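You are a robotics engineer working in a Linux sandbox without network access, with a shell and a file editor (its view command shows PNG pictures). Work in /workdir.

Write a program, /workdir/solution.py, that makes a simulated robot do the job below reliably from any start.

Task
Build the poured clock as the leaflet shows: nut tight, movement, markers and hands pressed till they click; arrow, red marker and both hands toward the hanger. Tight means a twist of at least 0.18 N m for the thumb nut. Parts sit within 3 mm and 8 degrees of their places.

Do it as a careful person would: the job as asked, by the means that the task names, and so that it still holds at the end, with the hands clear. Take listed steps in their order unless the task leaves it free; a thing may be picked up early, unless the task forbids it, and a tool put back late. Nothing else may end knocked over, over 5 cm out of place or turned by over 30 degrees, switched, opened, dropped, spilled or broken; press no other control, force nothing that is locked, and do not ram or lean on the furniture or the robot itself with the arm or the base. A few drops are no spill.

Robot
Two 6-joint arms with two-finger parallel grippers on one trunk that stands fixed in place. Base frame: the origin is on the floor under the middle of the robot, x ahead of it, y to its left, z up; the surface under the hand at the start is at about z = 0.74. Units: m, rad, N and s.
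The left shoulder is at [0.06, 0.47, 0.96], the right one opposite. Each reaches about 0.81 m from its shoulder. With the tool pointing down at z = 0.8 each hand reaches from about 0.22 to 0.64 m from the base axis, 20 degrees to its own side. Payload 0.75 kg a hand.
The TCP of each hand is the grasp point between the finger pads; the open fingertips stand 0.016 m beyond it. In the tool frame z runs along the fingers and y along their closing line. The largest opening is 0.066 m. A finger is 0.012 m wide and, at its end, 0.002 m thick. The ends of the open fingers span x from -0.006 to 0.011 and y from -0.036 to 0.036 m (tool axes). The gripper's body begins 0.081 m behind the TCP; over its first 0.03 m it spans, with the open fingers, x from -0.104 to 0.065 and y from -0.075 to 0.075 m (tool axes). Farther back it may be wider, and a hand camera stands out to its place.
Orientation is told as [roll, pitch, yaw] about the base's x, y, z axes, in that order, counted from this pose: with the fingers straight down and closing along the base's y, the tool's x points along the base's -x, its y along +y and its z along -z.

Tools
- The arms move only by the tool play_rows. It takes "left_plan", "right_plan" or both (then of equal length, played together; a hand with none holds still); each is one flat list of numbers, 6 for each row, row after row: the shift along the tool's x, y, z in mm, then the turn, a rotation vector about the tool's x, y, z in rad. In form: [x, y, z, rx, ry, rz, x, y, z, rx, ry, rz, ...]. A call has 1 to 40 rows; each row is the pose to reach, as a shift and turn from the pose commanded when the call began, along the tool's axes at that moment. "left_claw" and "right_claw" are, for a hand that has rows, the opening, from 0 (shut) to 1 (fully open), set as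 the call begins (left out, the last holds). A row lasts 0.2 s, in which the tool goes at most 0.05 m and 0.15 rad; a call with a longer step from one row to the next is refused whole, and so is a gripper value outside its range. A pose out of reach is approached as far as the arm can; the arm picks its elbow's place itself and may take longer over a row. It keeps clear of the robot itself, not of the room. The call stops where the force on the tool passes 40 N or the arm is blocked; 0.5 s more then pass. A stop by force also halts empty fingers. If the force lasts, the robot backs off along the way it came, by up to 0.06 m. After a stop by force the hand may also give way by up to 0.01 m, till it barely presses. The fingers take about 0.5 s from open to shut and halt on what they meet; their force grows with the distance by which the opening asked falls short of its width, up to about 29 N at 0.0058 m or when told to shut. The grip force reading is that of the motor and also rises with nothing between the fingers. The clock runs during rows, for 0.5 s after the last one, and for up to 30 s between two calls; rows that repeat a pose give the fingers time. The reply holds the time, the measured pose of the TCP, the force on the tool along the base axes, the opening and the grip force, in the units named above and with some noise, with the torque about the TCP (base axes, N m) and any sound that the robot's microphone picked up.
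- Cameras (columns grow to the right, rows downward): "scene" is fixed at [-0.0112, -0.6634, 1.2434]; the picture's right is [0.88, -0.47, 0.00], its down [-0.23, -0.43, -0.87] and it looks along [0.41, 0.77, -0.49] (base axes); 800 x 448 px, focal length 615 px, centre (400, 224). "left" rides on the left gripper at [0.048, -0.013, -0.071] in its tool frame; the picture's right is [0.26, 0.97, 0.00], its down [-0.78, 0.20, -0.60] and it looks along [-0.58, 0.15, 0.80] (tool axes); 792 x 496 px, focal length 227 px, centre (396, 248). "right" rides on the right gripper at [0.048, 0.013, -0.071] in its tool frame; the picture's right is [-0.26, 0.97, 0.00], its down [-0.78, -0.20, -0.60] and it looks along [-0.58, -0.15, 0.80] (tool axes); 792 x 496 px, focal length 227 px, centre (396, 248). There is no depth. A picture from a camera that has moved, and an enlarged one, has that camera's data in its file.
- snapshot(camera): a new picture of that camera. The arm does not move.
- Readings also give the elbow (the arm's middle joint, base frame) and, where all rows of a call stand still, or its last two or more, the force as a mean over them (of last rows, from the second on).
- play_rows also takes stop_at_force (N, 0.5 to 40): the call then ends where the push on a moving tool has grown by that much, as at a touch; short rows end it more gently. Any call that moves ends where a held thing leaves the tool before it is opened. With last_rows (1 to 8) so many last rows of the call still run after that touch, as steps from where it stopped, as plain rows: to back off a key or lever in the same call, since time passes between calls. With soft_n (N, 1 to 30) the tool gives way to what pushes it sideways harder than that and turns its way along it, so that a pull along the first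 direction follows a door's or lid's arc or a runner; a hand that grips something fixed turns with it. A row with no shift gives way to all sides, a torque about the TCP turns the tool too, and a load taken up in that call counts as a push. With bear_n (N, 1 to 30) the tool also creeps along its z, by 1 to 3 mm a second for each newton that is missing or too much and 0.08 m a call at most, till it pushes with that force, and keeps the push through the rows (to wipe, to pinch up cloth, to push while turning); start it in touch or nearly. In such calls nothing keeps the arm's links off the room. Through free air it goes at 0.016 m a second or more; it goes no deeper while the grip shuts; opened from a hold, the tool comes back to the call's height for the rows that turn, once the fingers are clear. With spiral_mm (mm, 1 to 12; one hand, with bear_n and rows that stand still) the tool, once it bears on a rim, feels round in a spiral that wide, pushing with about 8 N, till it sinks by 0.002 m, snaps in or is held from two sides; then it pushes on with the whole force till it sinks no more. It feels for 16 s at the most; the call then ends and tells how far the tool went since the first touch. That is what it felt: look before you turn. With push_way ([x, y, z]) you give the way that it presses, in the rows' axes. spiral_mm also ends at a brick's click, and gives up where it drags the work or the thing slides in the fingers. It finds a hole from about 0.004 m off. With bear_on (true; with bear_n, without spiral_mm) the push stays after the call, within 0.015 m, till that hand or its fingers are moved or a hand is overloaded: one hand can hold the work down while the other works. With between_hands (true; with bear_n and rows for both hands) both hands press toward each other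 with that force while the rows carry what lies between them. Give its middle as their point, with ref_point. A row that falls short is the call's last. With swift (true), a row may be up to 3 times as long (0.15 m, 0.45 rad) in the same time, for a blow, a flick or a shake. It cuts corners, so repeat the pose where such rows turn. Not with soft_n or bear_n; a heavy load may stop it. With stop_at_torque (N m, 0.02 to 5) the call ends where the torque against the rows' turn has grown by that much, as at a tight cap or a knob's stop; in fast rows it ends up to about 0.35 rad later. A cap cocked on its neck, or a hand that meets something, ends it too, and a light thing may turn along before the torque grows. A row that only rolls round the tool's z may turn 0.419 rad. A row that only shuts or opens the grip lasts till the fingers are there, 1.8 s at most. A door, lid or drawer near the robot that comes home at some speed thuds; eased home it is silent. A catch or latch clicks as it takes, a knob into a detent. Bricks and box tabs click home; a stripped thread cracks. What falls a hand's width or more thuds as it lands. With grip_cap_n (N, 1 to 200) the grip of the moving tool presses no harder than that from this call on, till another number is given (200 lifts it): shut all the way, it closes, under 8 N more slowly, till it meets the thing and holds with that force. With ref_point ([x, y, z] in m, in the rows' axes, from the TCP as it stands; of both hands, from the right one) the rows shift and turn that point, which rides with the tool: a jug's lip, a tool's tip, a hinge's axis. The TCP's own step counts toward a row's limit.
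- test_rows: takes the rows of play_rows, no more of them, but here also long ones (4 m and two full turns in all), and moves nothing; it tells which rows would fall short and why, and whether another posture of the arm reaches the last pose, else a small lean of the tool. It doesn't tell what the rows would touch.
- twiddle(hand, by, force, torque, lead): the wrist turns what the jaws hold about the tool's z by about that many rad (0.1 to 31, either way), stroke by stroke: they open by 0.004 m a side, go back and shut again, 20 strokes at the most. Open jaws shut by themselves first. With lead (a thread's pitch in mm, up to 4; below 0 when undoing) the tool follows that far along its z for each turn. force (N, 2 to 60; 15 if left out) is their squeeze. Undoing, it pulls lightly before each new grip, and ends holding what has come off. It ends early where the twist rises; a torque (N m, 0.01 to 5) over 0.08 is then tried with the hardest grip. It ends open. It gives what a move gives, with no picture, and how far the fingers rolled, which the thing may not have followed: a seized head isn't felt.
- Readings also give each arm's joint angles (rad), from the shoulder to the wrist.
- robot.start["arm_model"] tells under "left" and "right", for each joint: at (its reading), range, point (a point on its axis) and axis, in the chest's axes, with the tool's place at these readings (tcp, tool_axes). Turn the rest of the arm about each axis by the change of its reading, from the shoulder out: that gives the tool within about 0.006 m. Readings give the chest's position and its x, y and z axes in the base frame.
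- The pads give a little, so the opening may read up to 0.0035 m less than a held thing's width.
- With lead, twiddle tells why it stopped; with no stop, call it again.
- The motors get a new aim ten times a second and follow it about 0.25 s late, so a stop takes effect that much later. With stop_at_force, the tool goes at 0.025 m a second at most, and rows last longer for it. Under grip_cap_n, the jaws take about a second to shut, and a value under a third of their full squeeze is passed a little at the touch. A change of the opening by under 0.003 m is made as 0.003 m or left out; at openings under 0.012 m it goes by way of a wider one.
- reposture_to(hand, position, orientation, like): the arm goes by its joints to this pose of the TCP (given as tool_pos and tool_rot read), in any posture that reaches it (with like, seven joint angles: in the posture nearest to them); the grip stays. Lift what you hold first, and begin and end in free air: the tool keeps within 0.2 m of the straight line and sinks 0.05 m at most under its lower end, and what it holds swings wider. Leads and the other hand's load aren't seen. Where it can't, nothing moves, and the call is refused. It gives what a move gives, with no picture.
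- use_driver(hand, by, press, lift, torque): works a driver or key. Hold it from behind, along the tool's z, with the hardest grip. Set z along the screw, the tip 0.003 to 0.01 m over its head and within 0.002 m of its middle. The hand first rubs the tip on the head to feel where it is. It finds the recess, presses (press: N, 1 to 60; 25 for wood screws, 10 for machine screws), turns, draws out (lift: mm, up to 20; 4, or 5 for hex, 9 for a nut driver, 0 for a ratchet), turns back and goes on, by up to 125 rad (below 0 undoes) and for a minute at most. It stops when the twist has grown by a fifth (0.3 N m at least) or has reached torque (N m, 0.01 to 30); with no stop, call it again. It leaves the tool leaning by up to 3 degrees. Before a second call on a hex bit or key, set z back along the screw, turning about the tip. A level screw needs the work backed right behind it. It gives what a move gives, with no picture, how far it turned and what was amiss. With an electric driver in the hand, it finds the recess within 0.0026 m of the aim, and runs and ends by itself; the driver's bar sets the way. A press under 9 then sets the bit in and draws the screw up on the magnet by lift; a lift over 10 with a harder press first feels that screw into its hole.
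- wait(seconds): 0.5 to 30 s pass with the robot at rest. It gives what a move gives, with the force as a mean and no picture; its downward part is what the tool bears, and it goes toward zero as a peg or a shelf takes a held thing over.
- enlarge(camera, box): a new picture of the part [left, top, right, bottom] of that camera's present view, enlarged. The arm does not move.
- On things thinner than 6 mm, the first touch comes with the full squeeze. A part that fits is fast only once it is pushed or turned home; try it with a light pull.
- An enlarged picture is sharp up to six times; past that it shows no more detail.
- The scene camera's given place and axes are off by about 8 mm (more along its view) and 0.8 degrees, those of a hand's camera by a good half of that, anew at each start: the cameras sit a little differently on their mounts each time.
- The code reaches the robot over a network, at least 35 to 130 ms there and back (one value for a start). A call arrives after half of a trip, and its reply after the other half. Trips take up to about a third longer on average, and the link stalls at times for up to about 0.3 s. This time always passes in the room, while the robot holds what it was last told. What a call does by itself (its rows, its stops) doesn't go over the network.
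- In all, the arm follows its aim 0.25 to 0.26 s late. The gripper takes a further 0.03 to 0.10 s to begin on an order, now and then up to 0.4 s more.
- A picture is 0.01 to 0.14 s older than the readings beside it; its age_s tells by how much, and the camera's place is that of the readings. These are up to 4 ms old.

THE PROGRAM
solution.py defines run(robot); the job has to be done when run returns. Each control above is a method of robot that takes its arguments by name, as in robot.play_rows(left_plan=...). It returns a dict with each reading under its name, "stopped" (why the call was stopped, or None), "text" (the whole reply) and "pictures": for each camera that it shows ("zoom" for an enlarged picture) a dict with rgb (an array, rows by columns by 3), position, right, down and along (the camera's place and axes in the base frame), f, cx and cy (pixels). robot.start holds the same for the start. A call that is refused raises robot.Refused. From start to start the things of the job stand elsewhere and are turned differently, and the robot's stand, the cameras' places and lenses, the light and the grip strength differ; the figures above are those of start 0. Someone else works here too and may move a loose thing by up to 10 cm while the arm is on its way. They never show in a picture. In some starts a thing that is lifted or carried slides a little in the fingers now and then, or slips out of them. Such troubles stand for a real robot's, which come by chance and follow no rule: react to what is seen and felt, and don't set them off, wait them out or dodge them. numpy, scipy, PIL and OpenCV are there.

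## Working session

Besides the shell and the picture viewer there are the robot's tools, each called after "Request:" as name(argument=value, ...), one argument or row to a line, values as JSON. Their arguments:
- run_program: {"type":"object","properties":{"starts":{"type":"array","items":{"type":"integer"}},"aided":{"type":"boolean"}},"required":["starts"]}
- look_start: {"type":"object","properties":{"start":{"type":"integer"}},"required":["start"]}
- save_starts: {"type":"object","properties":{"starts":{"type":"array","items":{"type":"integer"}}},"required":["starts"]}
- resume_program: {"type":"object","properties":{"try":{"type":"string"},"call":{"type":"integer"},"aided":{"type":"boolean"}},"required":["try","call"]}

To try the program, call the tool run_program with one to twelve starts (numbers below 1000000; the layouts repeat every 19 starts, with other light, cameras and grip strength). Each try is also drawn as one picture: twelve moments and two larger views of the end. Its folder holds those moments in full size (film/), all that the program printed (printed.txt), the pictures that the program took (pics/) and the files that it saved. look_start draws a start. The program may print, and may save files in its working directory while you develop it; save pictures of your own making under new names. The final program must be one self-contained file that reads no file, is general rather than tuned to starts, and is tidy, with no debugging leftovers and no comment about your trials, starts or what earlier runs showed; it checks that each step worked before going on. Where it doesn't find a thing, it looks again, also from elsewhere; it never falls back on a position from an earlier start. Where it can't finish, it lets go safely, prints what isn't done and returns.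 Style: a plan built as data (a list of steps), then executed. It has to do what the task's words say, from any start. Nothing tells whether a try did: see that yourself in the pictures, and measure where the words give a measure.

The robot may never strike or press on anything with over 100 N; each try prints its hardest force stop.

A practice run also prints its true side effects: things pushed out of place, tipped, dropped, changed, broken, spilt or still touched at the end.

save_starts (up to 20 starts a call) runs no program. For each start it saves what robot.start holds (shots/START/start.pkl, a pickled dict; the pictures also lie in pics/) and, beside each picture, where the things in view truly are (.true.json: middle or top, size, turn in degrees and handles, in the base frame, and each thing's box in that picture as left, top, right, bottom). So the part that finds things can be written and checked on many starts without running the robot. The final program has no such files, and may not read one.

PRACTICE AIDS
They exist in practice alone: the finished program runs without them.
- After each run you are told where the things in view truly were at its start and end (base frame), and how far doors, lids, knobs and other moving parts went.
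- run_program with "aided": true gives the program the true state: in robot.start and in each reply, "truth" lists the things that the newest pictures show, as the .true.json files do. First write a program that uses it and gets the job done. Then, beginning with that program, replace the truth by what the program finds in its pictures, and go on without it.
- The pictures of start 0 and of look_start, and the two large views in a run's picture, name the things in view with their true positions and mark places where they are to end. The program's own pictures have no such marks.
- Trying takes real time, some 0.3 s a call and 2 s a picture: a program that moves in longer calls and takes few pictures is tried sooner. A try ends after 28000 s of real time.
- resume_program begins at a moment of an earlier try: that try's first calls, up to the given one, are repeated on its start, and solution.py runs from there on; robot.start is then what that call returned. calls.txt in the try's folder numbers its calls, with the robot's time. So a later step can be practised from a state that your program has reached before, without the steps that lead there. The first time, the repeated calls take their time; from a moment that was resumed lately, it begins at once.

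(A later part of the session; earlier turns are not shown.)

Request:
run_program(
  starts=[144,131,145,146,147,148,149,150,151,153,154,155],
  aided=true,
)

```text
start 144: the program ran to its end; ended at 712 s after 456 calls; force stops 0; side effects: none; picture: runs/077_start144/film.png
truly, at the start (base frame, m): clock case middle [0.466, 0.062, 0.753], turned 82.0 degrees; poured dial middle [0.46, 0.442, 0.792], turned -81.0 degrees; rubber washer middle [0.452, -0.127, 0.754], turned 85.0 degrees; clock movement middle [0.304, 0.417, 0.771], turned -81.0 degrees; thumb nut middle [0.6, -0.14, 0.744], turned -91.0 degrees; twelve marker middle [0.288, -0.213, 0.75], turned 85.0 degrees; hour marker middle [0.333, -0.269, 0.75], turned 85.0 degrees; hour marker middle [0.298, -0.109, 0.75], turned 85.0 degrees; quarter marker middle [0.343, -0.166, 0.75], turned 85.0 degrees; hour marker middle [0.388, -0.222, 0.75], turned 85.0 degrees; hour marker middle [0.283, -0.265, 0.75], turned 85.0 degrees; quarter marker middle [0.397, -0.119, 0.75], turned 85.0 degrees; hour marker middle [0.293, -0.161, 0.75], turned 85.0 degrees; hour marker middle [0.338, -0.218, 0.75], turned 85.0 degrees; quarter marker middle [0.383, -0.274, 0.75], turned 85.0 degrees; hour marker middle [0.347, -0.114, 0.75], turned 85.0 degrees
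truly, at the end (base frame, m): clock case middle [0.355, 0.045, 0.753], turned -64.0 degrees; poured dial middle [0.335, 0.035, 0.769], turned -64.0 degrees; rubber washer middle [0.334, 0.035, 0.774], turned -30.0 degrees; clock movement middle [0.329, 0.032, 0.775], turned -64.0 degrees; thumb nut middle [0.334, 0.034, 0.78], turned -49.0 degrees; twelve marker middle [0.404, 0.069, 0.778], turned 53.0 degrees; hour marker middle [0.333, -0.269, 0.75], turned 85.0 degrees; hour marker middle [0.271, -0.121, 0.75], turned 14.0 degrees; quarter marker middle [0.343, -0.166, 0.75], turned 85.0 degrees; hour marker middle [0.388, -0.222, 0.75], turned 85.0 degrees; hour marker middle [0.283, -0.265, 0.75], turned 85.0 degrees; quarter marker middle [0.3, 0.105, 0.778], turned 124.0 degrees; hour marker middle [0.293, -0.161, 0.75], turned 85.0 degrees; hour marker middle [0.338, -0.218, 0.75], turned 85.0 degrees; quarter marker middle [0.383, -0.274, 0.75], turned 85.0 degrees; hour marker middle [0.339, 0.112, 0.778], turned 46.0 degrees
[120] slip on the washer: injected drop
[132] slip on the washer: the rubber washer is no longer where it was
[179] slip on the thumb nut: the fingers meet something on their way down
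[203] slip on the thumb nut: the fingers missed what they were to take
[324] press on the red marker: injected drop
[368] press on the brass marker at 9: injected drop
[417] press on the white marker at 10: injected drop
[456] end; sim 712 real 1429 s

start 131: the program ran to its end; ended at 2204 s after 830 calls; force stops 0; side effects: none; picture: runs/077_start131/film.png
truly, at the start (base frame, m): clock case middle [0.451, 0.099, 0.753], turned -108.0 degrees; poured dial middle [0.473, 0.342, 0.792], turned -89.0 degrees; rubber washer middle [0.492, -0.127, 0.754], turned 88.0 degrees; clock movement middle [0.315, 0.339, 0.771], turned -89.0 degrees; thumb nut middle [0.644, -0.147, 0.744], turned -69.0 degrees; twelve marker middle [0.334, -0.224, 0.75], turned 88.0 degrees; hour marker middle [0.383, -0.277, 0.75], turned 88.0 degrees; hour marker middle [0.337, -0.12, 0.75], turned 88.0 degrees; quarter marker middle [0.385, -0.173, 0.75], turned 88.0 degrees; hour marker middle [0.434, -0.227, 0.75], turned 88.0 degrees; hour marker middle [0.333, -0.276, 0.75], turned 88.0 degrees; quarter marker middle [0.437, -0.123, 0.75], turned 88.0 degrees; hour marker middle [0.335, -0.172, 0.75], turned 88.0 degrees; hour marker middle [0.384, -0.225, 0.75], turned 88.0 degrees; quarter marker middle [0.433, -0.279, 0.75], turned 88.0 degrees; hour marker middle [0.387, -0.121, 0.75], turned 88.0 degrees
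truly, at the end (base frame, m): clock case middle [0.36, 0.042, 0.753], turned -62.0 degrees; poured dial middle [0.339, 0.031, 0.77], turned -61.0 degrees; rubber washer middle [0.434, -0.05, 0.753], turned -4.0 degrees; clock movement middle [0.335, 0.029, 0.775], turned -62.0 degrees; thumb nut middle [0.644, -0.147, 0.744], turned -69.0 degrees; twelve marker middle [0.337, -0.21, 0.75], turned 87.0 degrees; hour marker middle [0.384, -0.265, 0.75], turned 87.0 degrees; hour marker middle [0.342, -0.106, 0.75], turned 87.0 degrees; quarter marker middle [0.389, -0.16, 0.75], turned 87.0 degrees; hour marker middle [0.436, -0.215, 0.75], turned 87.0 degrees; hour marker middle [0.334, -0.262, 0.75], turned 87.0 degrees; quarter marker middle [0.442, -0.111, 0.75], turned 87.0 degrees; hour marker middle [0.339, -0.158, 0.75], turned 87.0 degrees; hour marker middle [0.387, -0.212, 0.75], turned 87.0 degrees; quarter marker middle [0.434, -0.267, 0.75], turned 87.0 degrees; hour marker middle [0.392, -0.108, 0.75], turned 87.0 degrees
[104] slip on the washer: injected drop
[116] slip on the washer: the rubber washer is no longer where it was
[192] slip on the washer: the rubber washer has fallen over
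[294] slip on the washer: the rubber washer has fallen over
[392] slip on the washer: the rubber washer has fallen over
[490] slip on the washer: the rubber washer has fallen over
[585] slip on the washer: no rubber washer is to be found
[704] slip on the washer: the rubber washer has fallen over
[806] slip on the washer: the rubber washer has fallen over
[830] TIME LIMIT
mands[-1:] * pause, opening) and free:
       ~~~~~~~~~^^^^^^^^^^^^^^^^^^^^^^^^^^^^^^^^^^^^^^^^^^^^^^^
  File "solution.py", line 999, in play
    reply = self.link("play_rows", **arguments)
  File "solution.py", line 2380, in _dev_link
    if LAST.get('clock', 0) > LIMIT[0]: print('TIME LIMIT'); raise _Stop
                                                             ^^^^^^^^^^^
<run_path>._Stop

[830] end; sim 2204 real 3949 s

start 145: the program ran to its end; ended at 1725 s after 688 calls; force stops 0; side effects: none; picture: runs/077_start145/film.png
truly, at the start (base frame, m): clock case middle [0.343, 0.195, 0.753], turned 71.0 degrees; poured dial middle [0.447, 0.474, 0.792], turned -100.0 degrees; rubber washer middle [0.439, -0.027, 0.754], turned 96.0 degrees; clock movement middle [0.291, 0.5, 0.771], turned -100.0 degrees; thumb nut middle [0.531, -0.196, 0.748], turned -109.0 degrees; twelve marker middle [0.296, -0.145, 0.75], turned 96.0 degrees; hour marker middle [0.351, -0.191, 0.75], turned 96.0 degrees; hour marker middle [0.284, -0.041, 0.75], turned 96.0 degrees; quarter marker middle [0.34, -0.087, 0.75], turned 96.0 degrees; hour marker middle [0.395, -0.134, 0.75], turned 96.0 degrees; hour marker middle [0.302, -0.196, 0.75], turned 96.0 degrees; quarter marker middle [0.384, -0.03, 0.75], turned 96.0 degrees; hour marker middle [0.29, -0.093, 0.75], turned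 96.0 degrees; hour marker middle [0.345, -0.139, 0.75], turned 96.0 degrees; quarter marker middle [0.401, -0.185, 0.75], turned 96.0 degrees; hour marker middle [0.334, -0.036, 0.75], turned 96.0 degrees
truly, at the end (base frame, m): clock case middle [0.351, 0.13, 0.753], turned -63.0 degrees; poured dial middle [0.329, 0.119, 0.772], turned -69.0 degrees; rubber washer middle [0.329, 0.12, 0.777], turned 94.0 degrees; clock movement middle [0.325, 0.117, 0.775], turned -63.0 degrees; thumb nut middle [0.386, 0.031, 0.744], turned -151.0 degrees; twelve marker middle [0.295, -0.144, 0.75], turned 97.0 degrees; hour marker middle [0.351, -0.19, 0.75], turned 97.0 degrees; hour marker middle [0.283, -0.041, 0.75], turned 97.0 degrees; quarter marker middle [0.339, -0.087, 0.75], turned 97.0 degrees; hour marker middle [0.395, -0.133, 0.75], turned 97.0 degrees; hour marker middle [0.301, -0.196, 0.75], turned 97.0 degrees; quarter marker middle [0.383, -0.029, 0.75], turned 97.0 degrees; hour marker middle [0.289, -0.092, 0.75], turned 97.0 degrees; hour marker middle [0.345, -0.138, 0.75], turned 97.0 degrees; quarter marker middle [0.401, -0.184, 0.75], turned 97.0 degrees; hour marker middle [0.333, -0.035, 0.75], turned 97.0 degrees
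[111] slip on the washer: injected drop
[123] slip on the washer: the rubber washer is no longer where it was
[155] slip on the washer: the fingers missed what they were to take
[195] slip on the thumb nut: injected drop
[251] slip on the thumb nut: the fingers meet something on their way down
[319] slip on the thumb nut: the thumb nut is no longer where it was
[353] slip on the thumb nut: the thumb nut is no longer where it was
[392] slip on the thumb nut: the thumb nut is no longer where it was
[429] slip on the thumb nut: the thumb nut is no longer where it was
[466] slip on the thumb nut: the thumb nut is no longer where it was
[501] slip on the thumb nut: the thumb nut is no longer where it was
[538] slip on the thumb nut: the thumb nut is no longer where it was
[575] slip on the thumb nut: the thumb nut is no longer where it was
[611] slip on the thumb nut: the thumb nut is no longer where it was
[650] slip on the thumb nut: the thumb nut is no longer where it was
[685] slip on the thumb nut: the thumb nut is no longer where it was
[687] FAILED slip on the thumb nut
[688] end; sim 1725 real 3146 s

start 146: the program ran to its end; ended at 1243 s after 822 calls; force stops 0; side effects: none; picture: runs/077_start146/film.png
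truly, at the start (base frame, m): clock case middle [0.377, -0.021, 0.753], turned -107.0 degrees; poured dial middle [0.467, 0.319, 0.792], turned -84.0 degrees; rubber washer middle [0.436, -0.195, 0.754], turned 92.0 degrees; clock movement middle [0.309, 0.304, 0.771], turned -84.0 degrees; thumb nut middle [0.567, -0.21, 0.744], turned 38.0 degrees; twelve marker middle [0.286, -0.303, 0.75], turned 92.0 degrees; hour marker middle [0.338, -0.353, 0.75], turned 92.0 degrees; hour marker middle [0.281, -0.199, 0.75], turned 92.0 degrees; quarter marker middle [0.333, -0.249, 0.75], turned 92.0 degrees; hour marker middle [0.386, -0.298, 0.75], turned 92.0 degrees; hour marker middle [0.288, -0.355, 0.75], turned 92.0 degrees; quarter marker middle [0.381, -0.195, 0.75], turned 92.0 degrees; hour marker middle [0.283, -0.251, 0.75], turned 92.0 degrees; hour marker middle [0.336, -0.301, 0.75], turned 92.0 degrees; quarter marker middle [0.388, -0.35, 0.75], turned 92.0 degrees; hour marker middle [0.331, -0.197, 0.75], turned 92.0 degrees
truly, at the end (base frame, m): clock case middle [0.348, 0.002, 0.753], turned -63.0 degrees; poured dial middle [0.327, -0.009, 0.77], turned -64.0 degrees; rubber washer middle [0.327, -0.009, 0.774], turned 59.0 degrees; clock movement middle [0.323, -0.011, 0.775], turned -63.0 degrees; thumb nut middle [0.327, -0.009, 0.78], turned 157.0 degrees; twelve marker middle [0.397, 0.025, 0.778], turned 57.0 degrees; hour marker middle [0.34, -0.369, 0.75], turned -75.0 degrees; hour marker middle [0.332, 0.069, 0.778], turned 47.0 degrees; quarter marker middle [0.292, -0.016, 0.778], turned -99.0 degrees; hour marker middle [0.364, -0.268, 0.75], turned 40.0 degrees; hour marker middle [0.28, -0.381, 0.75], turned 147.0 degrees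; quarter marker middle [0.292, 0.061, 0.778], turned 41.0 degrees; hour marker middle [0.283, -0.204, 0.75], turned 91.0 degrees; hour marker middle [0.331, -0.29, 0.75], turned 2.0 degrees; quarter marker middle [0.387, -0.344, 0.75], turned 93.0 degrees; hour marker middle [0.328, -0.17, 0.75], turned -73.0 degrees
[75] lay the dial on the case: stopped in row 5 (left hand): the held thing left the tool; the commanded pose is now the measured one
[105] slip on the washer: injected drop
[117] slip on the washer: the rubber washer is no longer where it was
[138] slip on the washer: the rubber washer is no longer where it was
[161] slip on the washer: the rubber washer is no longer where it was
[184] slip on the washer: the rubber washer is no longer where it was
[207] slip on the washer: the rubber washer is no longer where it was
[258] slip on the thumb nut: injected drop
[277] slip on the thumb nut: the thumb nut is no longer where it was
[304] slip on the thumb nut: the thumb nut does not sit right in the fingers
[422] press on the red marker: injected drop
[459] press on the brass marker at 9: the brass marker is no longer where it was
[625] press on the brass marker at 9: the brass marker does not find its seat
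[761] press on the brass marker at 9: the brass marker does not find its seat
[822] end; sim 1243 real 2384 s

start 147: the program ran to its end; ended at 2008 s after 886 calls; force stops 0; side effects: none; picture: runs/077_start147/film.png
truly, at the start (base frame, m): clock case middle [0.438, 0.127, 0.753], turned -14.0 degrees; poured dial middle [0.507, 0.392, 0.792], turned -101.0 degrees; rubber washer middle [0.499, -0.067, 0.754], turned 88.0 degrees; clock movement middle [0.352, 0.421, 0.771], turned -101.0 degrees; thumb nut middle [0.582, -0.078, 0.748], turned -41.0 degrees; twelve marker middle [0.341, -0.163, 0.75], turned 88.0 degrees; hour marker middle [0.389, -0.216, 0.75], turned 88.0 degrees; hour marker middle [0.344, -0.059, 0.75], turned 88.0 degrees; quarter marker middle [0.392, -0.112, 0.75], turned 88.0 degrees; hour marker middle [0.44, -0.166, 0.75], turned 88.0 degrees; hour marker middle [0.339, -0.215, 0.75], turned 88.0 degrees; quarter marker middle [0.444, -0.062, 0.75], turned 88.0 degrees; hour marker middle [0.342, -0.111, 0.75], turned 88.0 degrees; hour marker middle [0.391, -0.164, 0.75], turned 88.0 degrees; quarter marker middle [0.439, -0.218, 0.75], turned 88.0 degrees; hour marker middle [0.394, -0.06, 0.75], turned 88.0 degrees
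truly, at the end (base frame, m): clock case middle [0.355, 0.106, 0.753], turned -64.0 degrees; poured dial middle [0.333, 0.095, 0.77], turned -65.0 degrees; rubber washer middle [0.334, 0.096, 0.774], turned -36.0 degrees; clock movement middle [0.329, 0.093, 0.775], turned -64.0 degrees; thumb nut middle [0.334, 0.095, 0.78], turned -45.0 degrees; twelve marker middle [0.369, 0.007, 0.748], turned -117.0 degrees; hour marker middle [0.388, -0.229, 0.75], turned 88.0 degrees; hour marker middle [0.339, 0.173, 0.778], turned 103.0 degrees; quarter marker middle [0.39, -0.125, 0.75], turned 88.0 degrees; hour marker middle [0.439, -0.178, 0.75], turned 89.0 degrees; hour marker middle [0.338, -0.228, 0.75], turned 89.0 degrees; quarter marker middle [0.3, 0.166, 0.778], turned 175.0 degrees; hour marker middle [0.34, -0.124, 0.75], turned 89.0 degrees; hour marker middle [0.389, -0.177, 0.75], turned 89.0 degrees; quarter marker middle [0.438, -0.23, 0.75], turned 89.0 degrees; hour marker middle [0.391, -0.073, 0.75], turned 89.0 degrees
[47] press the movement into the case: the movement is no longer where it was
[124] slip on the washer: injected drop
[150] slip on the washer: the fingers missed what they were to take
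[167] slip on the washer: the fingers missed what they were to take
[187] slip on the washer: the fingers missed what they were to take
[202] slip on the washer: the fingers meet something on their way down
[218] slip on the washer: the fingers meet something on their way down
[238] slip on the washer: the fingers missed what they were to take
[261] slip on the washer: the fingers missed what they were to take
[305] slip on the thumb nut: injected drop
[427] press on the red marker: injected drop
[459] press on the red marker: no red marker is to be found
[489] press on the red marker: no red marker is to be found
[519] press on the red marker: no red marker is to be found
[549] press on the red marker: no red marker is to be found
[579] press on the red marker: no red marker is to be found
[609] press on the red marker: no red marker is to be found
[639] press on the red marker: no red marker is to be found
[669] press on the red marker: no red marker is to be found
[699] press on the red marker: no red marker is to be found
[730] press on the red marker: no red marker is to be found
[760] press on the red marker: no red marker is to be found
[790] press on the red marker: no red marker is to be found
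[790] FAILED press on the red marker
[799] press on the brass marker at 9: injected drop
[844] press on the white marker at 10: injected drop
[886] end; sim 2008 real 3856 s

start 148: the program ran to its end; ended at 1815 s after 1504 calls; force stops 0; side effects: none; picture: runs/077_start148/film.png
truly, at the start (base frame, m): clock case middle [0.398, 0.116, 0.753], turned 25.0 degrees; poured dial middle [0.459, 0.39, 0.792], turned -86.0 degrees; rubber washer middle [0.449, -0.083, 0.754], turned 91.0 degrees; clock movement middle [0.301, 0.379, 0.771], turned -86.0 degrees; thumb nut middle [0.505, -0.111, 0.748], turned -165.0 degrees; twelve marker middle [0.297, -0.187, 0.75], turned 91.0 degrees; hour marker middle [0.348, -0.238, 0.75], turned 91.0 degrees; hour marker middle [0.294, -0.083, 0.75], turned 91.0 degrees; quarter marker middle [0.345, -0.134, 0.75], turned 91.0 degrees; hour marker middle [0.397, -0.185, 0.75], turned 91.0 degrees; hour marker middle [0.298, -0.239, 0.75], turned 91.0 degrees; quarter marker middle [0.394, -0.081, 0.75], turned 91.0 degrees; hour marker middle [0.295, -0.135, 0.75], turned 91.0 degrees; hour marker middle [0.347, -0.186, 0.75], turned 91.0 degrees; quarter marker middle [0.398, -0.237, 0.75], turned 91.0 degrees; hour marker middle [0.344, -0.082, 0.75], turned 91.0 degrees
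truly, at the end (base frame, m): clock case middle [0.333, 0.067, 0.753], turned -45.0 degrees; poured dial middle [0.316, 0.051, 0.77], turned -46.0 degrees; rubber washer middle [0.316, 0.051, 0.774], turned 46.0 degrees; clock movement middle [0.312, 0.047, 0.775], turned -45.0 degrees; thumb nut middle [0.316, 0.05, 0.78], turned -161.0 degrees; twelve marker middle [0.372, 0.105, 0.778], turned 87.0 degrees; hour marker middle [0.348, -0.238, 0.75], turned 91.0 degrees; hour marker middle [0.294, -0.083, 0.75], turned 91.0 degrees; quarter marker middle [0.345, -0.134, 0.75], turned 91.0 degrees; hour marker middle [0.397, -0.185, 0.75], turned 91.0 degrees; hour marker middle [0.298, -0.239, 0.75], turned 91.0 degrees; quarter marker middle [0.349, -0.058, 0.75], turned 97.0 degrees; hour marker middle [0.295, -0.135, 0.75], turned 91.0 degrees; hour marker middle [0.347, -0.186, 0.75], turned 91.0 degrees; quarter marker middle [0.398, -0.237, 0.75], turned 91.0 degrees; hour marker middle [0.297, 0.127, 0.778], turned -178.0 degrees
[115] slip on the washer: injected drop
[128] slip on the washer: the rubber washer is no longer where it was
[174] slip on the thumb nut: injected drop
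[293] press on the red marker: injected drop
[337] press on the brass marker at 9: injected drop
[473] press on the brass marker at 9: the brass marker does not find its seat
[601] press on the brass marker at 9: the brass marker does not find its seat
[726] press on the brass marker at 9: the brass marker does not find its seat
[866] press on the brass marker at 9: the brass marker does not find its seat
[883] press on the brass marker at 9: the brass marker is no longer where it was
[899] press on the brass marker at 9: the fingers meet something on their way down
[1027] press on the brass marker at 9: the brass marker does not find its seat
[1044] press on the brass marker at 9: the brass marker is no longer where it was
[1061] press on the brass marker at 9: the fingers meet something on their way down
[1195] press on the brass marker at 9: the brass marker does not find its seat
[1338] press on the brass marker at 9: the brass marker does not find its seat
[1459] press on the brass marker at 9: the brass marker does not find its seat
[1465] FAILED press on the brass marker at 9
[1472] press on the white marker at 10: the fingers meet something on their way down
[1504] end; sim 1815 real 3642 s

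start 149: the program ran to its end; ended at 2206 s after 1772 calls; force stops 0; side effects: clock mark2 is still touched; clock mark6 is still touched; picture: runs/077_start149/film.png
truly, at the start (base frame, m): clock case middle [0.393, 0.017, 0.753], turned -83.0 degrees; poured dial middle [0.466, 0.374, 0.792], turned -95.0 degrees; rubber washer middle [0.447, -0.14, 0.754], turned 90.0 degrees; clock movement middle [0.309, 0.389, 0.771], turned -95.0 degrees; thumb nut middle [0.575, -0.115, 0.744], turned 90.0 degrees; twelve marker middle [0.292, -0.241, 0.75], turned 90.0 degrees; hour marker middle [0.342, -0.293, 0.75], turned 90.0 degrees; hour marker middle [0.292, -0.137, 0.75], turned 90.0 degrees; quarter marker middle [0.342, -0.189, 0.75], turned 90.0 degrees; hour marker middle [0.392, -0.241, 0.75], turned 90.0 degrees; hour marker middle [0.292, -0.293, 0.75], turned 90.0 degrees; quarter marker middle [0.392, -0.137, 0.75], turned 90.0 degrees; hour marker middle [0.292, -0.189, 0.75], turned 90.0 degrees; hour marker middle [0.342, -0.241, 0.75], turned 90.0 degrees; quarter marker middle [0.392, -0.293, 0.75], turned 90.0 degrees; hour marker middle [0.342, -0.137, 0.75], turned 90.0 degrees
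truly, at the end (base frame, m): clock case middle [0.354, 0.031, 0.753], turned -60.0 degrees; poured dial middle [0.334, 0.019, 0.769], turned -60.0 degrees; rubber washer middle [0.334, 0.019, 0.774], turned 84.0 degrees; clock movement middle [0.33, 0.017, 0.775], turned -60.0 degrees; thumb nut middle [0.334, 0.019, 0.78], turned 79.0 degrees; twelve marker middle [0.401, 0.058, 0.778], turned 167.0 degrees; hour marker middle [0.343, -0.289, 0.75], turned 90.0 degrees; quarter marker middle [0.346, -0.192, 0.75], turned 94.0 degrees; hour marker middle [0.392, -0.237, 0.75], turned 90.0 degrees; hour marker middle [0.293, -0.289, 0.75], turned 90.0 degrees; quarter marker middle [0.293, 0.087, 0.785], turned -11.0 degrees; hour marker middle [0.278, -0.17, 0.75], turned 53.0 degrees; hour marker middle [0.342, -0.237, 0.75], turned 90.0 degrees; quarter marker middle [0.393, -0.289, 0.75], turned 90.0 degrees; hour marker middle [0.374, 0.012, 0.778], turned -26.0 degrees; hour marker middle [0.391, -0.188, 0.75], turned 71.0 degrees
[107] slip on the washer: injected drop
[119] slip on the washer: the rubber washer is no longer where it was
[140] slip on the washer: the rubber washer is no longer where it was
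[161] slip on the washer: the rubber washer is no longer where it was
[189] slip on the washer: the fingers missed what they were to take
[206] slip on the washer: the rubber washer does not sit right in the fingers
[247] slip on the thumb nut: injected drop
[284] slip on the thumb nut: the thumb nut is no longer where it was
[318] slip on the thumb nut: the thumb nut had to be turned over
[435] press on the red marker: injected drop
[513] press on the brass marker at 9: injected drop
[648] press on the brass marker at 9: the brass marker does not find its seat
[806] press on the brass marker at 9: the brass marker does not find its seat
[941] press on the brass marker at 9: the brass marker does not find its seat
[1073] press on the brass marker at 9: the brass marker does not find its seat
[1201] press on the brass marker at 9: the brass marker does not find its seat
[1345] press on the brass marker at 9: the brass marker does not find its seat
[1480] press on the brass marker at 9: the brass marker does not find its seat
[1607] press on the brass marker at 9: the brass marker does not find its seat
[1750] press on the brass marker at 9: the brass marker does not find its seat
[1772] TIME LIMIT
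mands[-1:] * pause, opening) and free:
       ~~~~~~~~~^^^^^^^^^^^^^^^^^^^^^^^^^^^^^^^^^^^^^^^^^^^^^^^
  File "solution.py", line 999, in play
    reply = self.link("play_rows", **arguments)
  File "solution.py", line 2380, in _dev_link
    if LAST.get('clock', 0) > LIMIT[0]: print('TIME LIMIT'); raise _Stop
                                                             ^^^^^^^^^^^
<run_path>._Stop

[1772] end; sim 2206 real 4657 s

start 150: the program ran to its end; ended at 787 s after 481 calls; force stops 0; side effects: none; picture: runs/077_start150/film.png
truly, at the start (base frame, m): clock case middle [0.451, 0.099, 0.753], turned -108.0 degrees; poured dial middle [0.473, 0.342, 0.792], turned -89.0 degrees; rubber washer middle [0.492, -0.127, 0.754], turned 88.0 degrees; clock movement middle [0.315, 0.339, 0.771], turned -89.0 degrees; thumb nut middle [0.644, -0.147, 0.744], turned -69.0 degrees; twelve marker middle [0.334, -0.224, 0.75], turned 88.0 degrees; hour marker middle [0.383, -0.277, 0.75], turned 88.0 degrees; hour marker middle [0.337, -0.12, 0.75], turned 88.0 degrees; quarter marker middle [0.385, -0.173, 0.75], turned 88.0 degrees; hour marker middle [0.434, -0.227, 0.75], turned 88.0 degrees; hour marker middle [0.333, -0.276, 0.75], turned 88.0 degrees; quarter marker middle [0.437, -0.123, 0.75], turned 88.0 degrees; hour marker middle [0.335, -0.172, 0.75], turned 88.0 degrees; hour marker middle [0.384, -0.225, 0.75], turned 88.0 degrees; quarter marker middle [0.433, -0.279, 0.75], turned 88.0 degrees; hour marker middle [0.387, -0.121, 0.75], turned 88.0 degrees
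truly, at the end (base frame, m): clock case middle [0.363, 0.04, 0.753], turned -66.0 degrees; poured dial middle [0.342, 0.03, 0.769], turned -65.0 degrees; rubber washer middle [0.342, 0.03, 0.774], turned 168.0 degrees; clock movement middle [0.337, 0.028, 0.775], turned -66.0 degrees; thumb nut middle [0.341, 0.03, 0.78], turned -118.0 degrees; twelve marker middle [0.412, 0.063, 0.778], turned 69.0 degrees; hour marker middle [0.383, -0.277, 0.75], turned 88.0 degrees; hour marker middle [0.349, 0.108, 0.778], turned -37.0 degrees; quarter marker middle [0.386, -0.173, 0.75], turned 88.0 degrees; hour marker middle [0.434, -0.227, 0.75], turned 88.0 degrees; hour marker middle [0.333, -0.276, 0.75], turned 88.0 degrees; quarter marker middle [0.309, 0.101, 0.778], turned 58.0 degrees; hour marker middle [0.336, -0.172, 0.75], turned 88.0 degrees; hour marker middle [0.384, -0.225, 0.75], turned 88.0 degrees; quarter marker middle [0.433, -0.279, 0.75], turned 88.0 degrees; hour marker middle [0.387, -0.121, 0.75], turned 88.0 degrees
[109] slip on the washer: injected drop
[121] slip on the washer: the rubber washer is no longer where it was
[180] slip on the thumb nut: injected drop
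[313] press on the red marker: injected drop
[361] press on the brass marker at 9: injected drop
[427] press on the white marker at 10: injected drop
[481] end; sim 787 real 1588 s

start 151: the program ran to its end; ended at 774 s after 409 calls; force stops 0; side effects: none; picture: runs/077_start151/film.png
truly, at the start (base frame, m): clock case middle [0.418, 0.173, 0.753], turned 59.0 degrees; poured dial middle [0.513, 0.481, 0.792], turned -80.0 degrees; rubber washer middle [0.489, -0.087, 0.754], turned 90.0 degrees; clock movement middle [0.357, 0.455, 0.771], turned -80.0 degrees; thumb nut middle [0.547, -0.071, 0.748], turned 75.0 degrees; twelve marker middle [0.334, -0.188, 0.75], turned 90.0 degrees; hour marker middle [0.384, -0.24, 0.75], turned 90.0 degrees; hour marker middle [0.334, -0.084, 0.75], turned 90.0 degrees; quarter marker middle [0.384, -0.136, 0.75], turned 90.0 degrees; hour marker middle [0.434, -0.188, 0.75], turned 90.0 degrees; hour marker middle [0.334, -0.24, 0.75], turned 90.0 degrees; quarter marker middle [0.434, -0.084, 0.75], turned 90.0 degrees; hour marker middle [0.334, -0.136, 0.75], turned 90.0 degrees; hour marker middle [0.384, -0.188, 0.75], turned 90.0 degrees; quarter marker middle [0.434, -0.24, 0.75], turned 90.0 degrees; hour marker middle [0.384, -0.084, 0.75], turned 90.0 degrees
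truly, at the end (base frame, m): clock case middle [0.351, 0.072, 0.753], turned -71.0 degrees; poured dial middle [0.329, 0.064, 0.77], turned -70.0 degrees; rubber washer middle [0.328, 0.064, 0.797], turned 98.0 degrees; clock movement middle [0.324, 0.063, 0.775], turned -71.0 degrees; thumb nut middle [0.547, -0.071, 0.748], turned 75.0 degrees; twelve marker middle [0.334, -0.188, 0.75], turned 90.0 degrees; hour marker middle [0.384, -0.24, 0.75], turned 90.0 degrees; hour marker middle [0.334, -0.084, 0.75], turned 90.0 degrees; quarter marker middle [0.384, -0.136, 0.75], turned 90.0 degrees; hour marker middle [0.434, -0.188, 0.75], turned 90.0 degrees; hour marker middle [0.334, -0.24, 0.75], turned 90.0 degrees; quarter marker middle [0.442, -0.075, 0.75], turned 57.0 degrees; hour marker middle [0.334, -0.136, 0.75], turned 90.0 degrees; hour marker middle [0.384, -0.188, 0.75], turned 90.0 degrees; quarter marker middle [0.434, -0.24, 0.75], turned 90.0 degrees; hour marker middle [0.378, -0.084, 0.75], turned 88.0 degrees
[71] lay the dial on the case: stopped in row 7 (left hand): the held thing left the tool; the commanded pose is now the measured one
[148] slip on the washer: injected drop
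[160] slip on the washer: the rubber washer is no longer where it was
[180] slip on the washer: the rubber washer is no longer where it was
[205] slip on the washer: the fingers missed what they were to take
[228] slip on the washer: the fingers missed what they were to take
[246] slip on the washer: the fingers missed what they were to take
[264] slip on the washer: the fingers missed what they were to take
[282] slip on the washer: the fingers missed what they were to take
[299] slip on the washer: the fingers missed what they were to take
[317] slip on the washer: the fingers missed what they were to take
[340] slip on the washer: the fingers missed what they were to take
[367] slip on the washer: the rubber washer is not on the spindle
[408] slip on the washer: no rubber washer is to be found
[408] FAILED slip on the washer
[409] end; sim 774 real 1682 s

start 153: the program ran to its end; ended at 808 s after 525 calls; force stops 0; side effects: none; picture: runs/077_start153/film.png
truly, at the start (base frame, m): clock case middle [0.443, 0.038, 0.753], turned 33.0 degrees; poured dial middle [0.488, 0.299, 0.792], turned -89.0 degrees; rubber washer middle [0.494, -0.189, 0.754], turned 89.0 degrees; clock movement middle [0.33, 0.295, 0.771], turned -89.0 degrees; thumb nut middle [0.727, -0.268, 0.744], turned -110.0 degrees; twelve marker middle [0.337, -0.287, 0.75], turned 89.0 degrees; hour marker middle [0.386, -0.34, 0.75], turned 89.0 degrees; hour marker middle [0.339, -0.183, 0.75], turned 89.0 degrees; quarter marker middle [0.388, -0.236, 0.75], turned 89.0 degrees; hour marker middle [0.437, -0.289, 0.75], turned 89.0 degrees; hour marker middle [0.336, -0.339, 0.75], turned 89.0 degrees; quarter marker middle [0.439, -0.185, 0.75], turned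 89.0 degrees; hour marker middle [0.338, -0.235, 0.75], turned 89.0 degrees; hour marker middle [0.387, -0.288, 0.75], turned 89.0 degrees; quarter marker middle [0.436, -0.341, 0.75], turned 89.0 degrees; hour marker middle [0.389, -0.184, 0.75], turned 89.0 degrees
truly, at the end (base frame, m): clock case middle [0.346, 0.0, 0.753], turned -74.0 degrees; poured dial middle [0.323, -0.007, 0.769], turned -74.0 degrees; rubber washer middle [0.323, -0.006, 0.774], turned -71.0 degrees; clock movement middle [0.318, -0.008, 0.775], turned -73.0 degrees; thumb nut middle [0.323, -0.007, 0.78], turned 91.0 degrees; twelve marker middle [0.397, 0.015, 0.778], turned 60.0 degrees; hour marker middle [0.386, -0.34, 0.75], turned 89.0 degrees; hour marker middle [0.341, 0.069, 0.778], turned 147.0 degrees; quarter marker middle [0.388, -0.236, 0.75], turned 89.0 degrees; hour marker middle [0.437, -0.289, 0.75], turned 89.0 degrees; hour marker middle [0.336, -0.339, 0.75], turned 89.0 degrees; quarter marker middle [0.3, 0.068, 0.778], turned 104.0 degrees; hour marker middle [0.338, -0.235, 0.75], turned 89.0 degrees; hour marker middle [0.387, -0.288, 0.75], turned 89.0 degrees; quarter marker middle [0.436, -0.341, 0.75], turned 89.0 degrees; hour marker middle [0.389, -0.184, 0.75], turned 89.0 degrees
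[73] lay the dial on the case: stopped in row 4 (left hand): the held thing left the tool; the commanded pose is now the measured one
[101] slip on the washer: injected drop
[153] slip on the thumb nut: injected drop
[215] slip on the thumb nut: the thumb nut had to be turned over
[342] press on the red marker: injected drop
[383] press on the brass marker at 9: injected drop
[417] press on the brass marker at 9: the fingers meet something on their way down
[462] press on the white marker at 10: injected drop
[525] end; sim 808 real 1698 s

start 154: the program ran to its end; ended at 2207 s after 1087 calls; force stops 0; side effects: none; picture: runs/077_start154/film.png
truly, at the start (base frame, m): clock case middle [0.499, 0.133, 0.753], turned -158.0 degrees; poured dial middle [0.479, 0.463, 0.792], turned -93.0 degrees; rubber washer middle [0.502, -0.084, 0.754], turned 90.0 degrees; clock movement middle [0.321, 0.473, 0.771], turned -93.0 degrees; thumb nut middle [0.59, -0.119, 0.748], turned 136.0 degrees; twelve marker middle [0.347, -0.186, 0.75], turned 90.0 degrees; hour marker middle [0.398, -0.238, 0.75], turned 90.0 degrees; hour marker middle [0.347, -0.082, 0.75], turned 90.0 degrees; quarter marker middle [0.397, -0.134, 0.75], turned 90.0 degrees; hour marker middle [0.447, -0.185, 0.75], turned 90.0 degrees; hour marker middle [0.348, -0.238, 0.75], turned 90.0 degrees; quarter marker middle [0.447, -0.081, 0.75], turned 90.0 degrees; hour marker middle [0.347, -0.134, 0.75], turned 90.0 degrees; hour marker middle [0.397, -0.186, 0.75], turned 90.0 degrees; quarter marker middle [0.448, -0.237, 0.75], turned 90.0 degrees; hour marker middle [0.397, -0.082, 0.75], turned 90.0 degrees
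truly, at the end (base frame, m): 
[102] slip on the washer: injected drop
[118] slip on the washer: the fingers missed what they were to take
[135] slip on the washer: the fingers missed what they were to take
[192] slip on the thumb nut: injected drop
[235] slip on the thumb nut: the thumb nut is no longer where it was
[245] slip on the thumb nut: the thumb nut is no longer where it was
[282] slip on the thumb nut: the thumb nut had to be turned over
[405] press on the red marker: injected drop
[438] press on the red marker: the fingers missed what they were to take
[472] press on the red marker: no red marker is to be found
[504] press on the red marker: no red marker is to be found
[537] press on the red marker: no red marker is to be found
[570] press on the red marker: no red marker is to be found
[603] press on the red marker: no red marker is to be found
[636] press on the red marker: no red marker is to be found
[669] press on the red marker: no red marker is to be found
[702] press on the red marker: no red marker is to be found
[735] press on the red marker: no red marker is to be found
[769] press on the red marker: no red marker is to be found
[801] press on the red marker: no red marker is to be found
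[801] FAILED press on the red marker
[812] press on the brass marker at 9: injected drop
[936] press on the brass marker at 9: the brass marker does not find its seat
[1073] press on the brass marker at 9: the brass marker does not find its seat
[1087] TIME LIMIT
mands[-1:] * pause, opening) and free:
       ~~~~~~~~~^^^^^^^^^^^^^^^^^^^^^^^^^^^^^^^^^^^^^^^^^^^^^^^
  File "solution.py", line 999, in play
    reply = self.link("play_rows", **arguments)
  File "solution.py", line 2380, in _dev_link
    if LAST.get('clock', 0) > LIMIT[0]: print('TIME LIMIT'); raise _Stop
                                                             ^^^^^^^^^^^
<run_path>._Stop

[1087] end; sim 2207 real 4075 s

start 155: the program ran to its end; ended at 843 s after 561 calls; force stops 0; side effects: none; picture: runs/077_start155/film.png
truly, at the start (base frame, m): clock case middle [0.371, 0.112, 0.753], turned 135.0 degrees; poured dial middle [0.472, 0.413, 0.792], turned -94.0 degrees; rubber washer middle [0.44, -0.096, 0.754], turned 92.0 degrees; clock movement middle [0.314, 0.423, 0.771], turned -94.0 degrees; thumb nut middle [0.615, -0.159, 0.744], turned -64.0 degrees; twelve marker middle [0.288, -0.202, 0.75], turned 92.0 degrees; hour marker middle [0.339, -0.252, 0.75], turned 92.0 degrees; hour marker middle [0.285, -0.098, 0.75], turned 92.0 degrees; quarter marker middle [0.336, -0.148, 0.75], turned 92.0 degrees; hour marker middle [0.388, -0.199, 0.75], turned 92.0 degrees; hour marker middle [0.289, -0.254, 0.75], turned 92.0 degrees; quarter marker middle [0.385, -0.095, 0.75], turned 92.0 degrees; hour marker middle [0.286, -0.15, 0.75], turned 92.0 degrees; hour marker middle [0.338, -0.2, 0.75], turned 92.0 degrees; quarter marker middle [0.389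, -0.251, 0.75], turned 92.0 degrees; hour marker middle [0.335, -0.096, 0.75], turned 92.0 degrees
truly, at the end (base frame, m): clock case middle [0.353, 0.061, 0.753], turned -68.0 degrees; poured dial middle [0.332, 0.052, 0.769], turned -67.0 degrees; rubber washer middle [0.331, 0.052, 0.774], turned -178.0 degrees; clock movement middle [0.326, 0.051, 0.775], turned -68.0 degrees; thumb nut middle [0.331, 0.053, 0.78], turned -86.0 degrees; twelve marker middle [0.404, 0.083, 0.778], turned 30.0 degrees; hour marker middle [0.342, -0.248, 0.75], turned 92.0 degrees; hour marker middle [0.286, -0.095, 0.75], turned 92.0 degrees; quarter marker middle [0.338, -0.145, 0.75], turned 92.0 degrees; hour marker middle [0.389, -0.194, 0.75], turned 92.0 degrees; hour marker middle [0.292, -0.25, 0.75], turned 92.0 degrees; quarter marker middle [0.301, 0.124, 0.778], turned 159.0 degrees; hour marker middle [0.288, -0.146, 0.75], turned 92.0 degrees; hour marker middle [0.34, -0.196, 0.75], turned 92.0 degrees; quarter marker middle [0.391, -0.246, 0.75], turned 92.0 degrees; hour marker middle [0.341, 0.13, 0.778], turned 125.0 degrees
[44] press the movement into the case: the movement is no longer where it was
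[61] press the movement into the case: the movement is no longer where it was
[154] slip on the washer: injected drop
[166] slip on the washer: the rubber washer is no longer where it was
[185] slip on the washer: the fingers meet something on their way down
[204] slip on the washer: the rubber washer is no longer where it was
[233] slip on the washer: the fingers missed what they were to take
[272] slip on the thumb nut: injected drop
[389] press on the red marker: injected drop
[455] press on the brass marker at 9: injected drop
[509] press on the white marker at 10: injected drop
[561] end; sim 843 real 1758 s
```

```bash
cd /workdir; for s in 151 147 154; do echo "=== $s"; sed -n '/STEP 6/,/STEP 7/p' runs/077_start$s/log.txt | grep 'take\|located\|hold\|>>>>\|NEAR\|PUSHED\|spot rubber washer \[' | sed 's/rubber washer/W/g; s/slip on the washer: //' | cut -c1-175 | head -48; done
```

```text
=== 151
[134 186s]    hold right pitch 16 first 60 last 60 cost 0.6
[137 194s]    located [482.3 -87.1 750.9] h60.0 t0.0 moved [ 0.3  0.8 -0.6] | true W [0.489, -0.087] h-180 t0 z[0.752, 0.756]
[145 202s]    take [-0.6 -0.7 -1.3] mm [0.1 0.  0.2] deg F[1.9, 0.4, -0.3] w26.2
[148 207s] >>>> injected drop
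[158 224s]    hold right pitch 16 first -10 last 60 cost 3.2
[160 238s] >>>> the W is no longer where it was
[172 266s]    NEAR W [419.3 -85.6 751.3] h-4.6 t38.3 lean -163 q1.00 | true W [0.425, -0.087] h-144 t39 z[0.741, 0.767]
[176 274s]    PUSHED OVER W [419.3 -85.6 751.3] h-4.6 t38.3
[178 276s]    hold right pitch 16 first 30 last 60 cost 2.1
[180 288s] >>>> the W is no longer where it was
[192 316s]    NEAR W [415.6 -88.6 749.9] h-5.5 t30.4 lean -170 q1.00 | true W [0.421, -0.09] h-150 t31 z[0.741, 0.763]
[197 324s]    PUSHED OVER W [415.6 -88.6 749.9] h-5.5 t30.4
[199 326s]    hold right pitch 16 first -40 last 60 cost 2.2
[201 340s]    located [395.5 -92.1 743.4] h-40.0 t0.0 moved [ 0.3  1.2 -0.4] | true W [0.402, -0.093] h-159 t0 z[0.744, 0.748]
[205 345s]    take [-0.1  0.1  1.4] mm [ 0.   0.1 -0.1] deg F[-0.7, -1.0, -1.1] w40.2
[205 345s] >>>> the fingers missed what they were to take
[215 362s]    hold left pitch 28 first -40 last -20 cost 2.7
[219 379s]    located [400.7 -92.3 746.1] h-40.0 t0.0 moved [3.8 1.2 2.2] | true W [0.403, -0.094] h-152 t0 z[0.744, 0.748]
[228 388s]    take [2.2 0.2 1.9] mm [-0.6  0.6  0.5] deg F[1.7, -3.2, 0.7] w40.2
[228 388s] >>>> the fingers missed what they were to take
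[237 401s]    hold right pitch 16 first 20 last 60 cost 3.3
[240 415s]    located [399.3 -91.4 743.5] h20.0 t0.0 moved [-0.   0.9 -0.1] | true W [0.406, -0.093] h-152 t0 z[0.744, 0.748]
[246 421s]    take [-0.4 -1.2  0.3] mm [-0.2 -0.2 -0.4] deg F[-0.4, -0.1, 0.0] w40.2
[246 421s] >>>> the fingers missed what they were to take
[256 438s]    hold right pitch 16 first -10 last 60 cost 4.5
[259 451s]    located [405.1 -90.6 743.4] h-10.0 t0.0 moved [ 0.5  1.  -0.5] | true W [0.412, -0.092] h-133 t0 z[0.744, 0.748]
[264 456s]    take [0.4 1.  0.7] mm [ 0.6  0.  -0.1] deg F[3.1, 2.6, -1.4] w40.2
[264 456s] >>>> the fingers missed what they were to take
[274 473s]    hold right pitch 16 first 80 last 60 cost 2.1
[277 486s]    located [407.8 -91.5 743.4] h80.0 t0.0 moved [-0.4  0.9 -0.2] | true W [0.415, -0.093] h-123 t0 z[0.744, 0.748]
[282 492s]    take [0.7 0.5 0.5] mm [ 0.4 -0.3 -0.1] deg F[1.5, 1.4, -0.5] w40.5
[282 492s] >>>> the fingers missed what they were to take
[292 508s]    hold right pitch 16 first 80 last 60 cost 4.2
[295 523s]    located [408.5 -91.3 743.3] h80.0 t0.0 moved [-0.4  1.  -0.1] | true W [0.416, -0.093] h-122 t0 z[0.744, 0.748]
[299 528s]    take [-1.4 -1.7  0.3] mm [-0.3  0.1  0.4] deg F[-0.7, -0.3, -0.5] w40.2
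[299 528s] >>>> the fingers missed what they were to take
[309 544s]    hold left pitch 28 first -30 last -20 cost 5.1
[313 561s]    located [411.6 -89.2 746.2] h-30.0 t0.0 moved [4.  1.9 2.7] | true W [0.414, -0.091] h-122 t0 z[0.744, 0.748]
[317 566s]    take [0.7 1.1 1.5] mm [ 0.  -0.1  0.2] deg F[-1.3, 3.3, 0.6] w40.2
[317 566s] >>>> the fingers missed what they were to take
[326 579s]    hold left pitch 32 first -100 last -100 cost 4.8
[330 598s]    located [416.  -91.5 746. ] h-100.0 t0.0 moved [4.  1.7 2.3] | true W [0.419, -0.093] h-142 t0 z[0.744, 0.748]
[340 608s]    take [0.4 2.  3.6] mm [ 1.   0.2 -0.3] deg F[-5.9, 6.2, 0.5] w40.5
[340 608s] >>>> the fingers missed what they were to take
[349 621s]    hold right pitch 16 first 90 last 60 cost 5.0
[352 636s]    located [410.6 -92.9 743.1] h90.0 t0.0 moved [-0.7  1.2 -0.9] | true W [0.418, -0.094] h-140 t0 z[0.744, 0.748]
[356 640s]    take [ 0.4 -0.   0.8] mm [ 0.2  0.  -0. ] deg F[1.4, 0.3, 0.3] w25.9
[367 657s] >>>> the W is not on the spindle
=== 147
[114 150s]    hold right pitch 20 first 60 last 60 cost 0.9
[117 157s]    located [498.8 -72.2 752.9] h60.0 t0.0 moved [-1.2 -0.5  2.3] | true W [0.499, -0.067] h178 t0 z[0.752, 0.756]
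[121 162s]    take [-0.2 -0.1 -0.6] mm [ 0.1 -0.5  0.1] deg F[0.8, 1.0, 0.2] w26.2
[124 167s] >>>> injected drop
[136 197s]    NEAR W None | true W [0.45, 0.004] h0 t180 z[0.74, 0.744]
[136 197s]    NEAR W None | true W [0.45, 0.004] h0 t180 z[0.74, 0.744]
[138 199s]    NEAR W None | true W [0.45, 0.004] h0 t180 z[0.74, 0.744]
[138 199s]    NEAR W None | true W [0.45, 0.004] h0 t180 z[0.74, 0.744]
[140 204s]    NEAR W None | true W [0.45, 0.004] h0 t180 z[0.74, 0.744]
[140 204s]    NEAR W None | true W [0.45, 0.004] h0 t180 z[0.74, 0.744]
[140 204s]    NEAR W None | true W [0.45, 0.004] h0 t180 z[0.74, 0.744]
[140 204s]    hold left pitch 16 first -60 last -60 cost 0.9
[144 214s]    located [445.6  -5.8 737.4] h-60.0 t0.0 moved [-2.4 -3.8 -6.5] | true W [0.45, 0.004] h0 t180 z[0.74, 0.744]
[150 220s]    take [ 0.6 -1.   1.7] mm [-0.7  0.5  0.1] deg F[1.9, -1.4, -1.1] w40.0
[150 220s] >>>> the fingers missed what they were to take
[159 233s]    hold right pitch 20 first 90 last 60 cost 1.8
[162 251s]    located [450.4  -5.3 740.8] h90.0 t0.0 moved [ 1.7  0.9 -5.5] | true W [0.452, 0.001] h9 t180 z[0.74, 0.744]
[167 256s]    take [-0.1  0.1  1.3] mm [-0.2  0.2  0.5] deg F[-0.3, -0.3, 0.4] w40.3
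[167 256s] >>>> the fingers missed what they were to take
[177 273s]    hold left pitch 20 first -90 last -20 cost 2.3
[181 293s]    located [446.7  -5.8 737.5] h-90.0 t0.0 moved [-1.3 -3.1 -9. ] | true W [0.451, 0.005] h22 t180 z[0.74, 0.744]
[187 299s]    take [-0.1  0.   1.1] mm [-0.1  0.4  0.1] deg F[-0.9, 1.0, -0.3] w40.0
[187 299s] >>>> the fingers missed what they were to take
[196 312s]    hold right pitch 20 first 50 last 60 cost 3.1
[199 325s]    located [449.6  -2.1 740.5] h50.0 t0.0 moved [ 1.8  1.6 -6.2] | true W [0.451, 0.004] h24 t180 z[0.74, 0.744]
[202 328s]    take [0.9 2.7 4. ] mm [ 0.  -0.6  0.4] deg F[-0.4, -0.7, 5.9] w39.0
[202 328s] >>>> the fingers meet something on their way down
[212 344s]    hold left pitch 16 first -40 last -40 cost 2.4
[216 361s]    located [446.9  -6.4 737. ] h-40.0 t0.0 moved [-1.7 -3.3 -9.3] | true W [0.451, 0.004] h24 t180 z[0.74, 0.744]
[218 363s]    take [ 0.5 -1.1  3.4] mm [-0.1  0.1  0. ] deg F[-9.9, 13.4, 9.1] w39.0
[218 363s] >>>> the fingers meet something on their way down
[227 376s]    hold right pitch 20 first 10 last 60 cost 2.2
[229 386s]    located [449.6  -2.2 740.7] h10.0 t0.0 moved [ 1.3  0.8 -5.1] | true W [0.451, 0.004] h24 t180 z[0.74, 0.744]
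[238 395s]    take [-1.4  1.3  1.1] mm [-0.3  0.4  0. ] deg F[5.4, 9.9, 0.6] w40.3
[238 395s] >>>> the fingers missed what they were to take
[248 412s]    hold left pitch 20 first -10 last -20 cost 2.5
[252 429s]    located [448.2  -5.7 736.6] h-10.0 t0.0 moved [ -0.9  -2.8 -10.4] | true W [0.453, 0.004] h31 t180 z[0.74, 0.744]
[261 438s]    take [0.3 1.7 1.2] mm [0.7 0.6 0.5] deg F[-5.3, 8.5, 1.7] w40.3
[261 438s] >>>> the fingers missed what they were to take
[270 451s]    hold right pitch 20 first 20 last 60 cost 3.6
[273 464s]    located [456.6  -2.3 740.8] h20.0 t0.0 moved [ 1.9  1.  -5.5] | true W [0.458, 0.004] h14 t180 z[0.74, 0.744]
[278 469s]    take [0.2 0.4 1.1] mm [0.1 0.2 0. ] deg F[1.4, 2.5, -0.4] w26.2
[288 485s]    spot W [ 0.9 -0.2 -0.2] mm [-0.2  0.4 -1. ] deg q0.94 | true W [0.335, 0.093] h48 t180 z[0.772, 0.776]
=== 154
[93 141s]    hold right pitch 16 first 60 last 60 cost 0.6
[96 148s]    located [489.6 -88.5 750.7] h60.0 t0.0 moved [-0.5 -0.  -0.5] | true W [0.502, -0.084] h-180 t0 z[0.752, 0.756]
[99 151s]    take [-0.5  0.2  1.6] mm [-0.  -0.1 -0. ] deg F[-1.7, -2.8, -0.5] w25.5
[102 157s] >>>> injected drop
[112 174s]    hold right pitch 16 first 100 last 60 cost 1.6
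[114 188s]    located [431.7 -14.9 739.2] h100.0 t0.0 moved [-0.4  1.  -2.7] | true W [0.444, -0.011] h15 t180 z[0.74, 0.744]
[118 194s]    take [2.9 2.2 5.2] mm [ 0.  -0.2  0.2] deg F[-0.8, -1.9, 2.0] w39.9
[118 194s] >>>> the fingers missed what they were to take
[128 212s]    hold left pitch 12 first -50 last -60 cost 1.6
[131 229s]    located [432.8 -15.6 736.7] h-50.0 t0.0 moved [-0.4  0.1 -4.5] | true W [0.444, -0.011] h15 t180 z[0.74, 0.744]
[135 234s]    take [1.4 0.5 0.6] mm [ 0.  -0.2  0. ] deg F[3.1, -2.8, -1.9] w40.5
[135 234s] >>>> the fingers missed what they were to take
[147 263s]    NEAR W None | true W [0.446, -0.01] h18 t180 z[0.74, 0.744]
[147 263s]    NEAR W None | true W [0.446, -0.01] h18 t180 z[0.74, 0.744]
[149 265s]    NEAR W None | true W [0.446, -0.01] h18 t180 z[0.74, 0.744]
[149 265s]    NEAR W None | true W [0.446, -0.01] h18 t180 z[0.74, 0.744]
[151 269s]    NEAR W None | true W [0.446, -0.01] h18 t180 z[0.74, 0.744]
[151 269s]    NEAR W None | true W [0.446, -0.01] h18 t180 z[0.74, 0.744]
[151 269s]    NEAR W None | true W [0.446, -0.01] h18 t180 z[0.74, 0.744]
[151 269s]    hold left pitch 12 first -20 last -60 cost 3.1
[156 280s]    located [433.8 -14.6 736.6] h-20.0 t0.0 moved [ 0.2  0.5 -4.4] | true W [0.446, -0.01] h18 t180 z[0.74, 0.744]
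[162 286s]    take [1.3 0.2 1.1] mm [-0.8  0.7  0.2] deg F[2.6, -2.9, 0.2] w26.1
[172 298s]    spot W [ 0.1 -0.4 -0.3] mm [ 0.2  0.3 -1.3] deg q0.96 | true W [0.346, 0.067] h-27 t180 z[0.772, 0.776]
```

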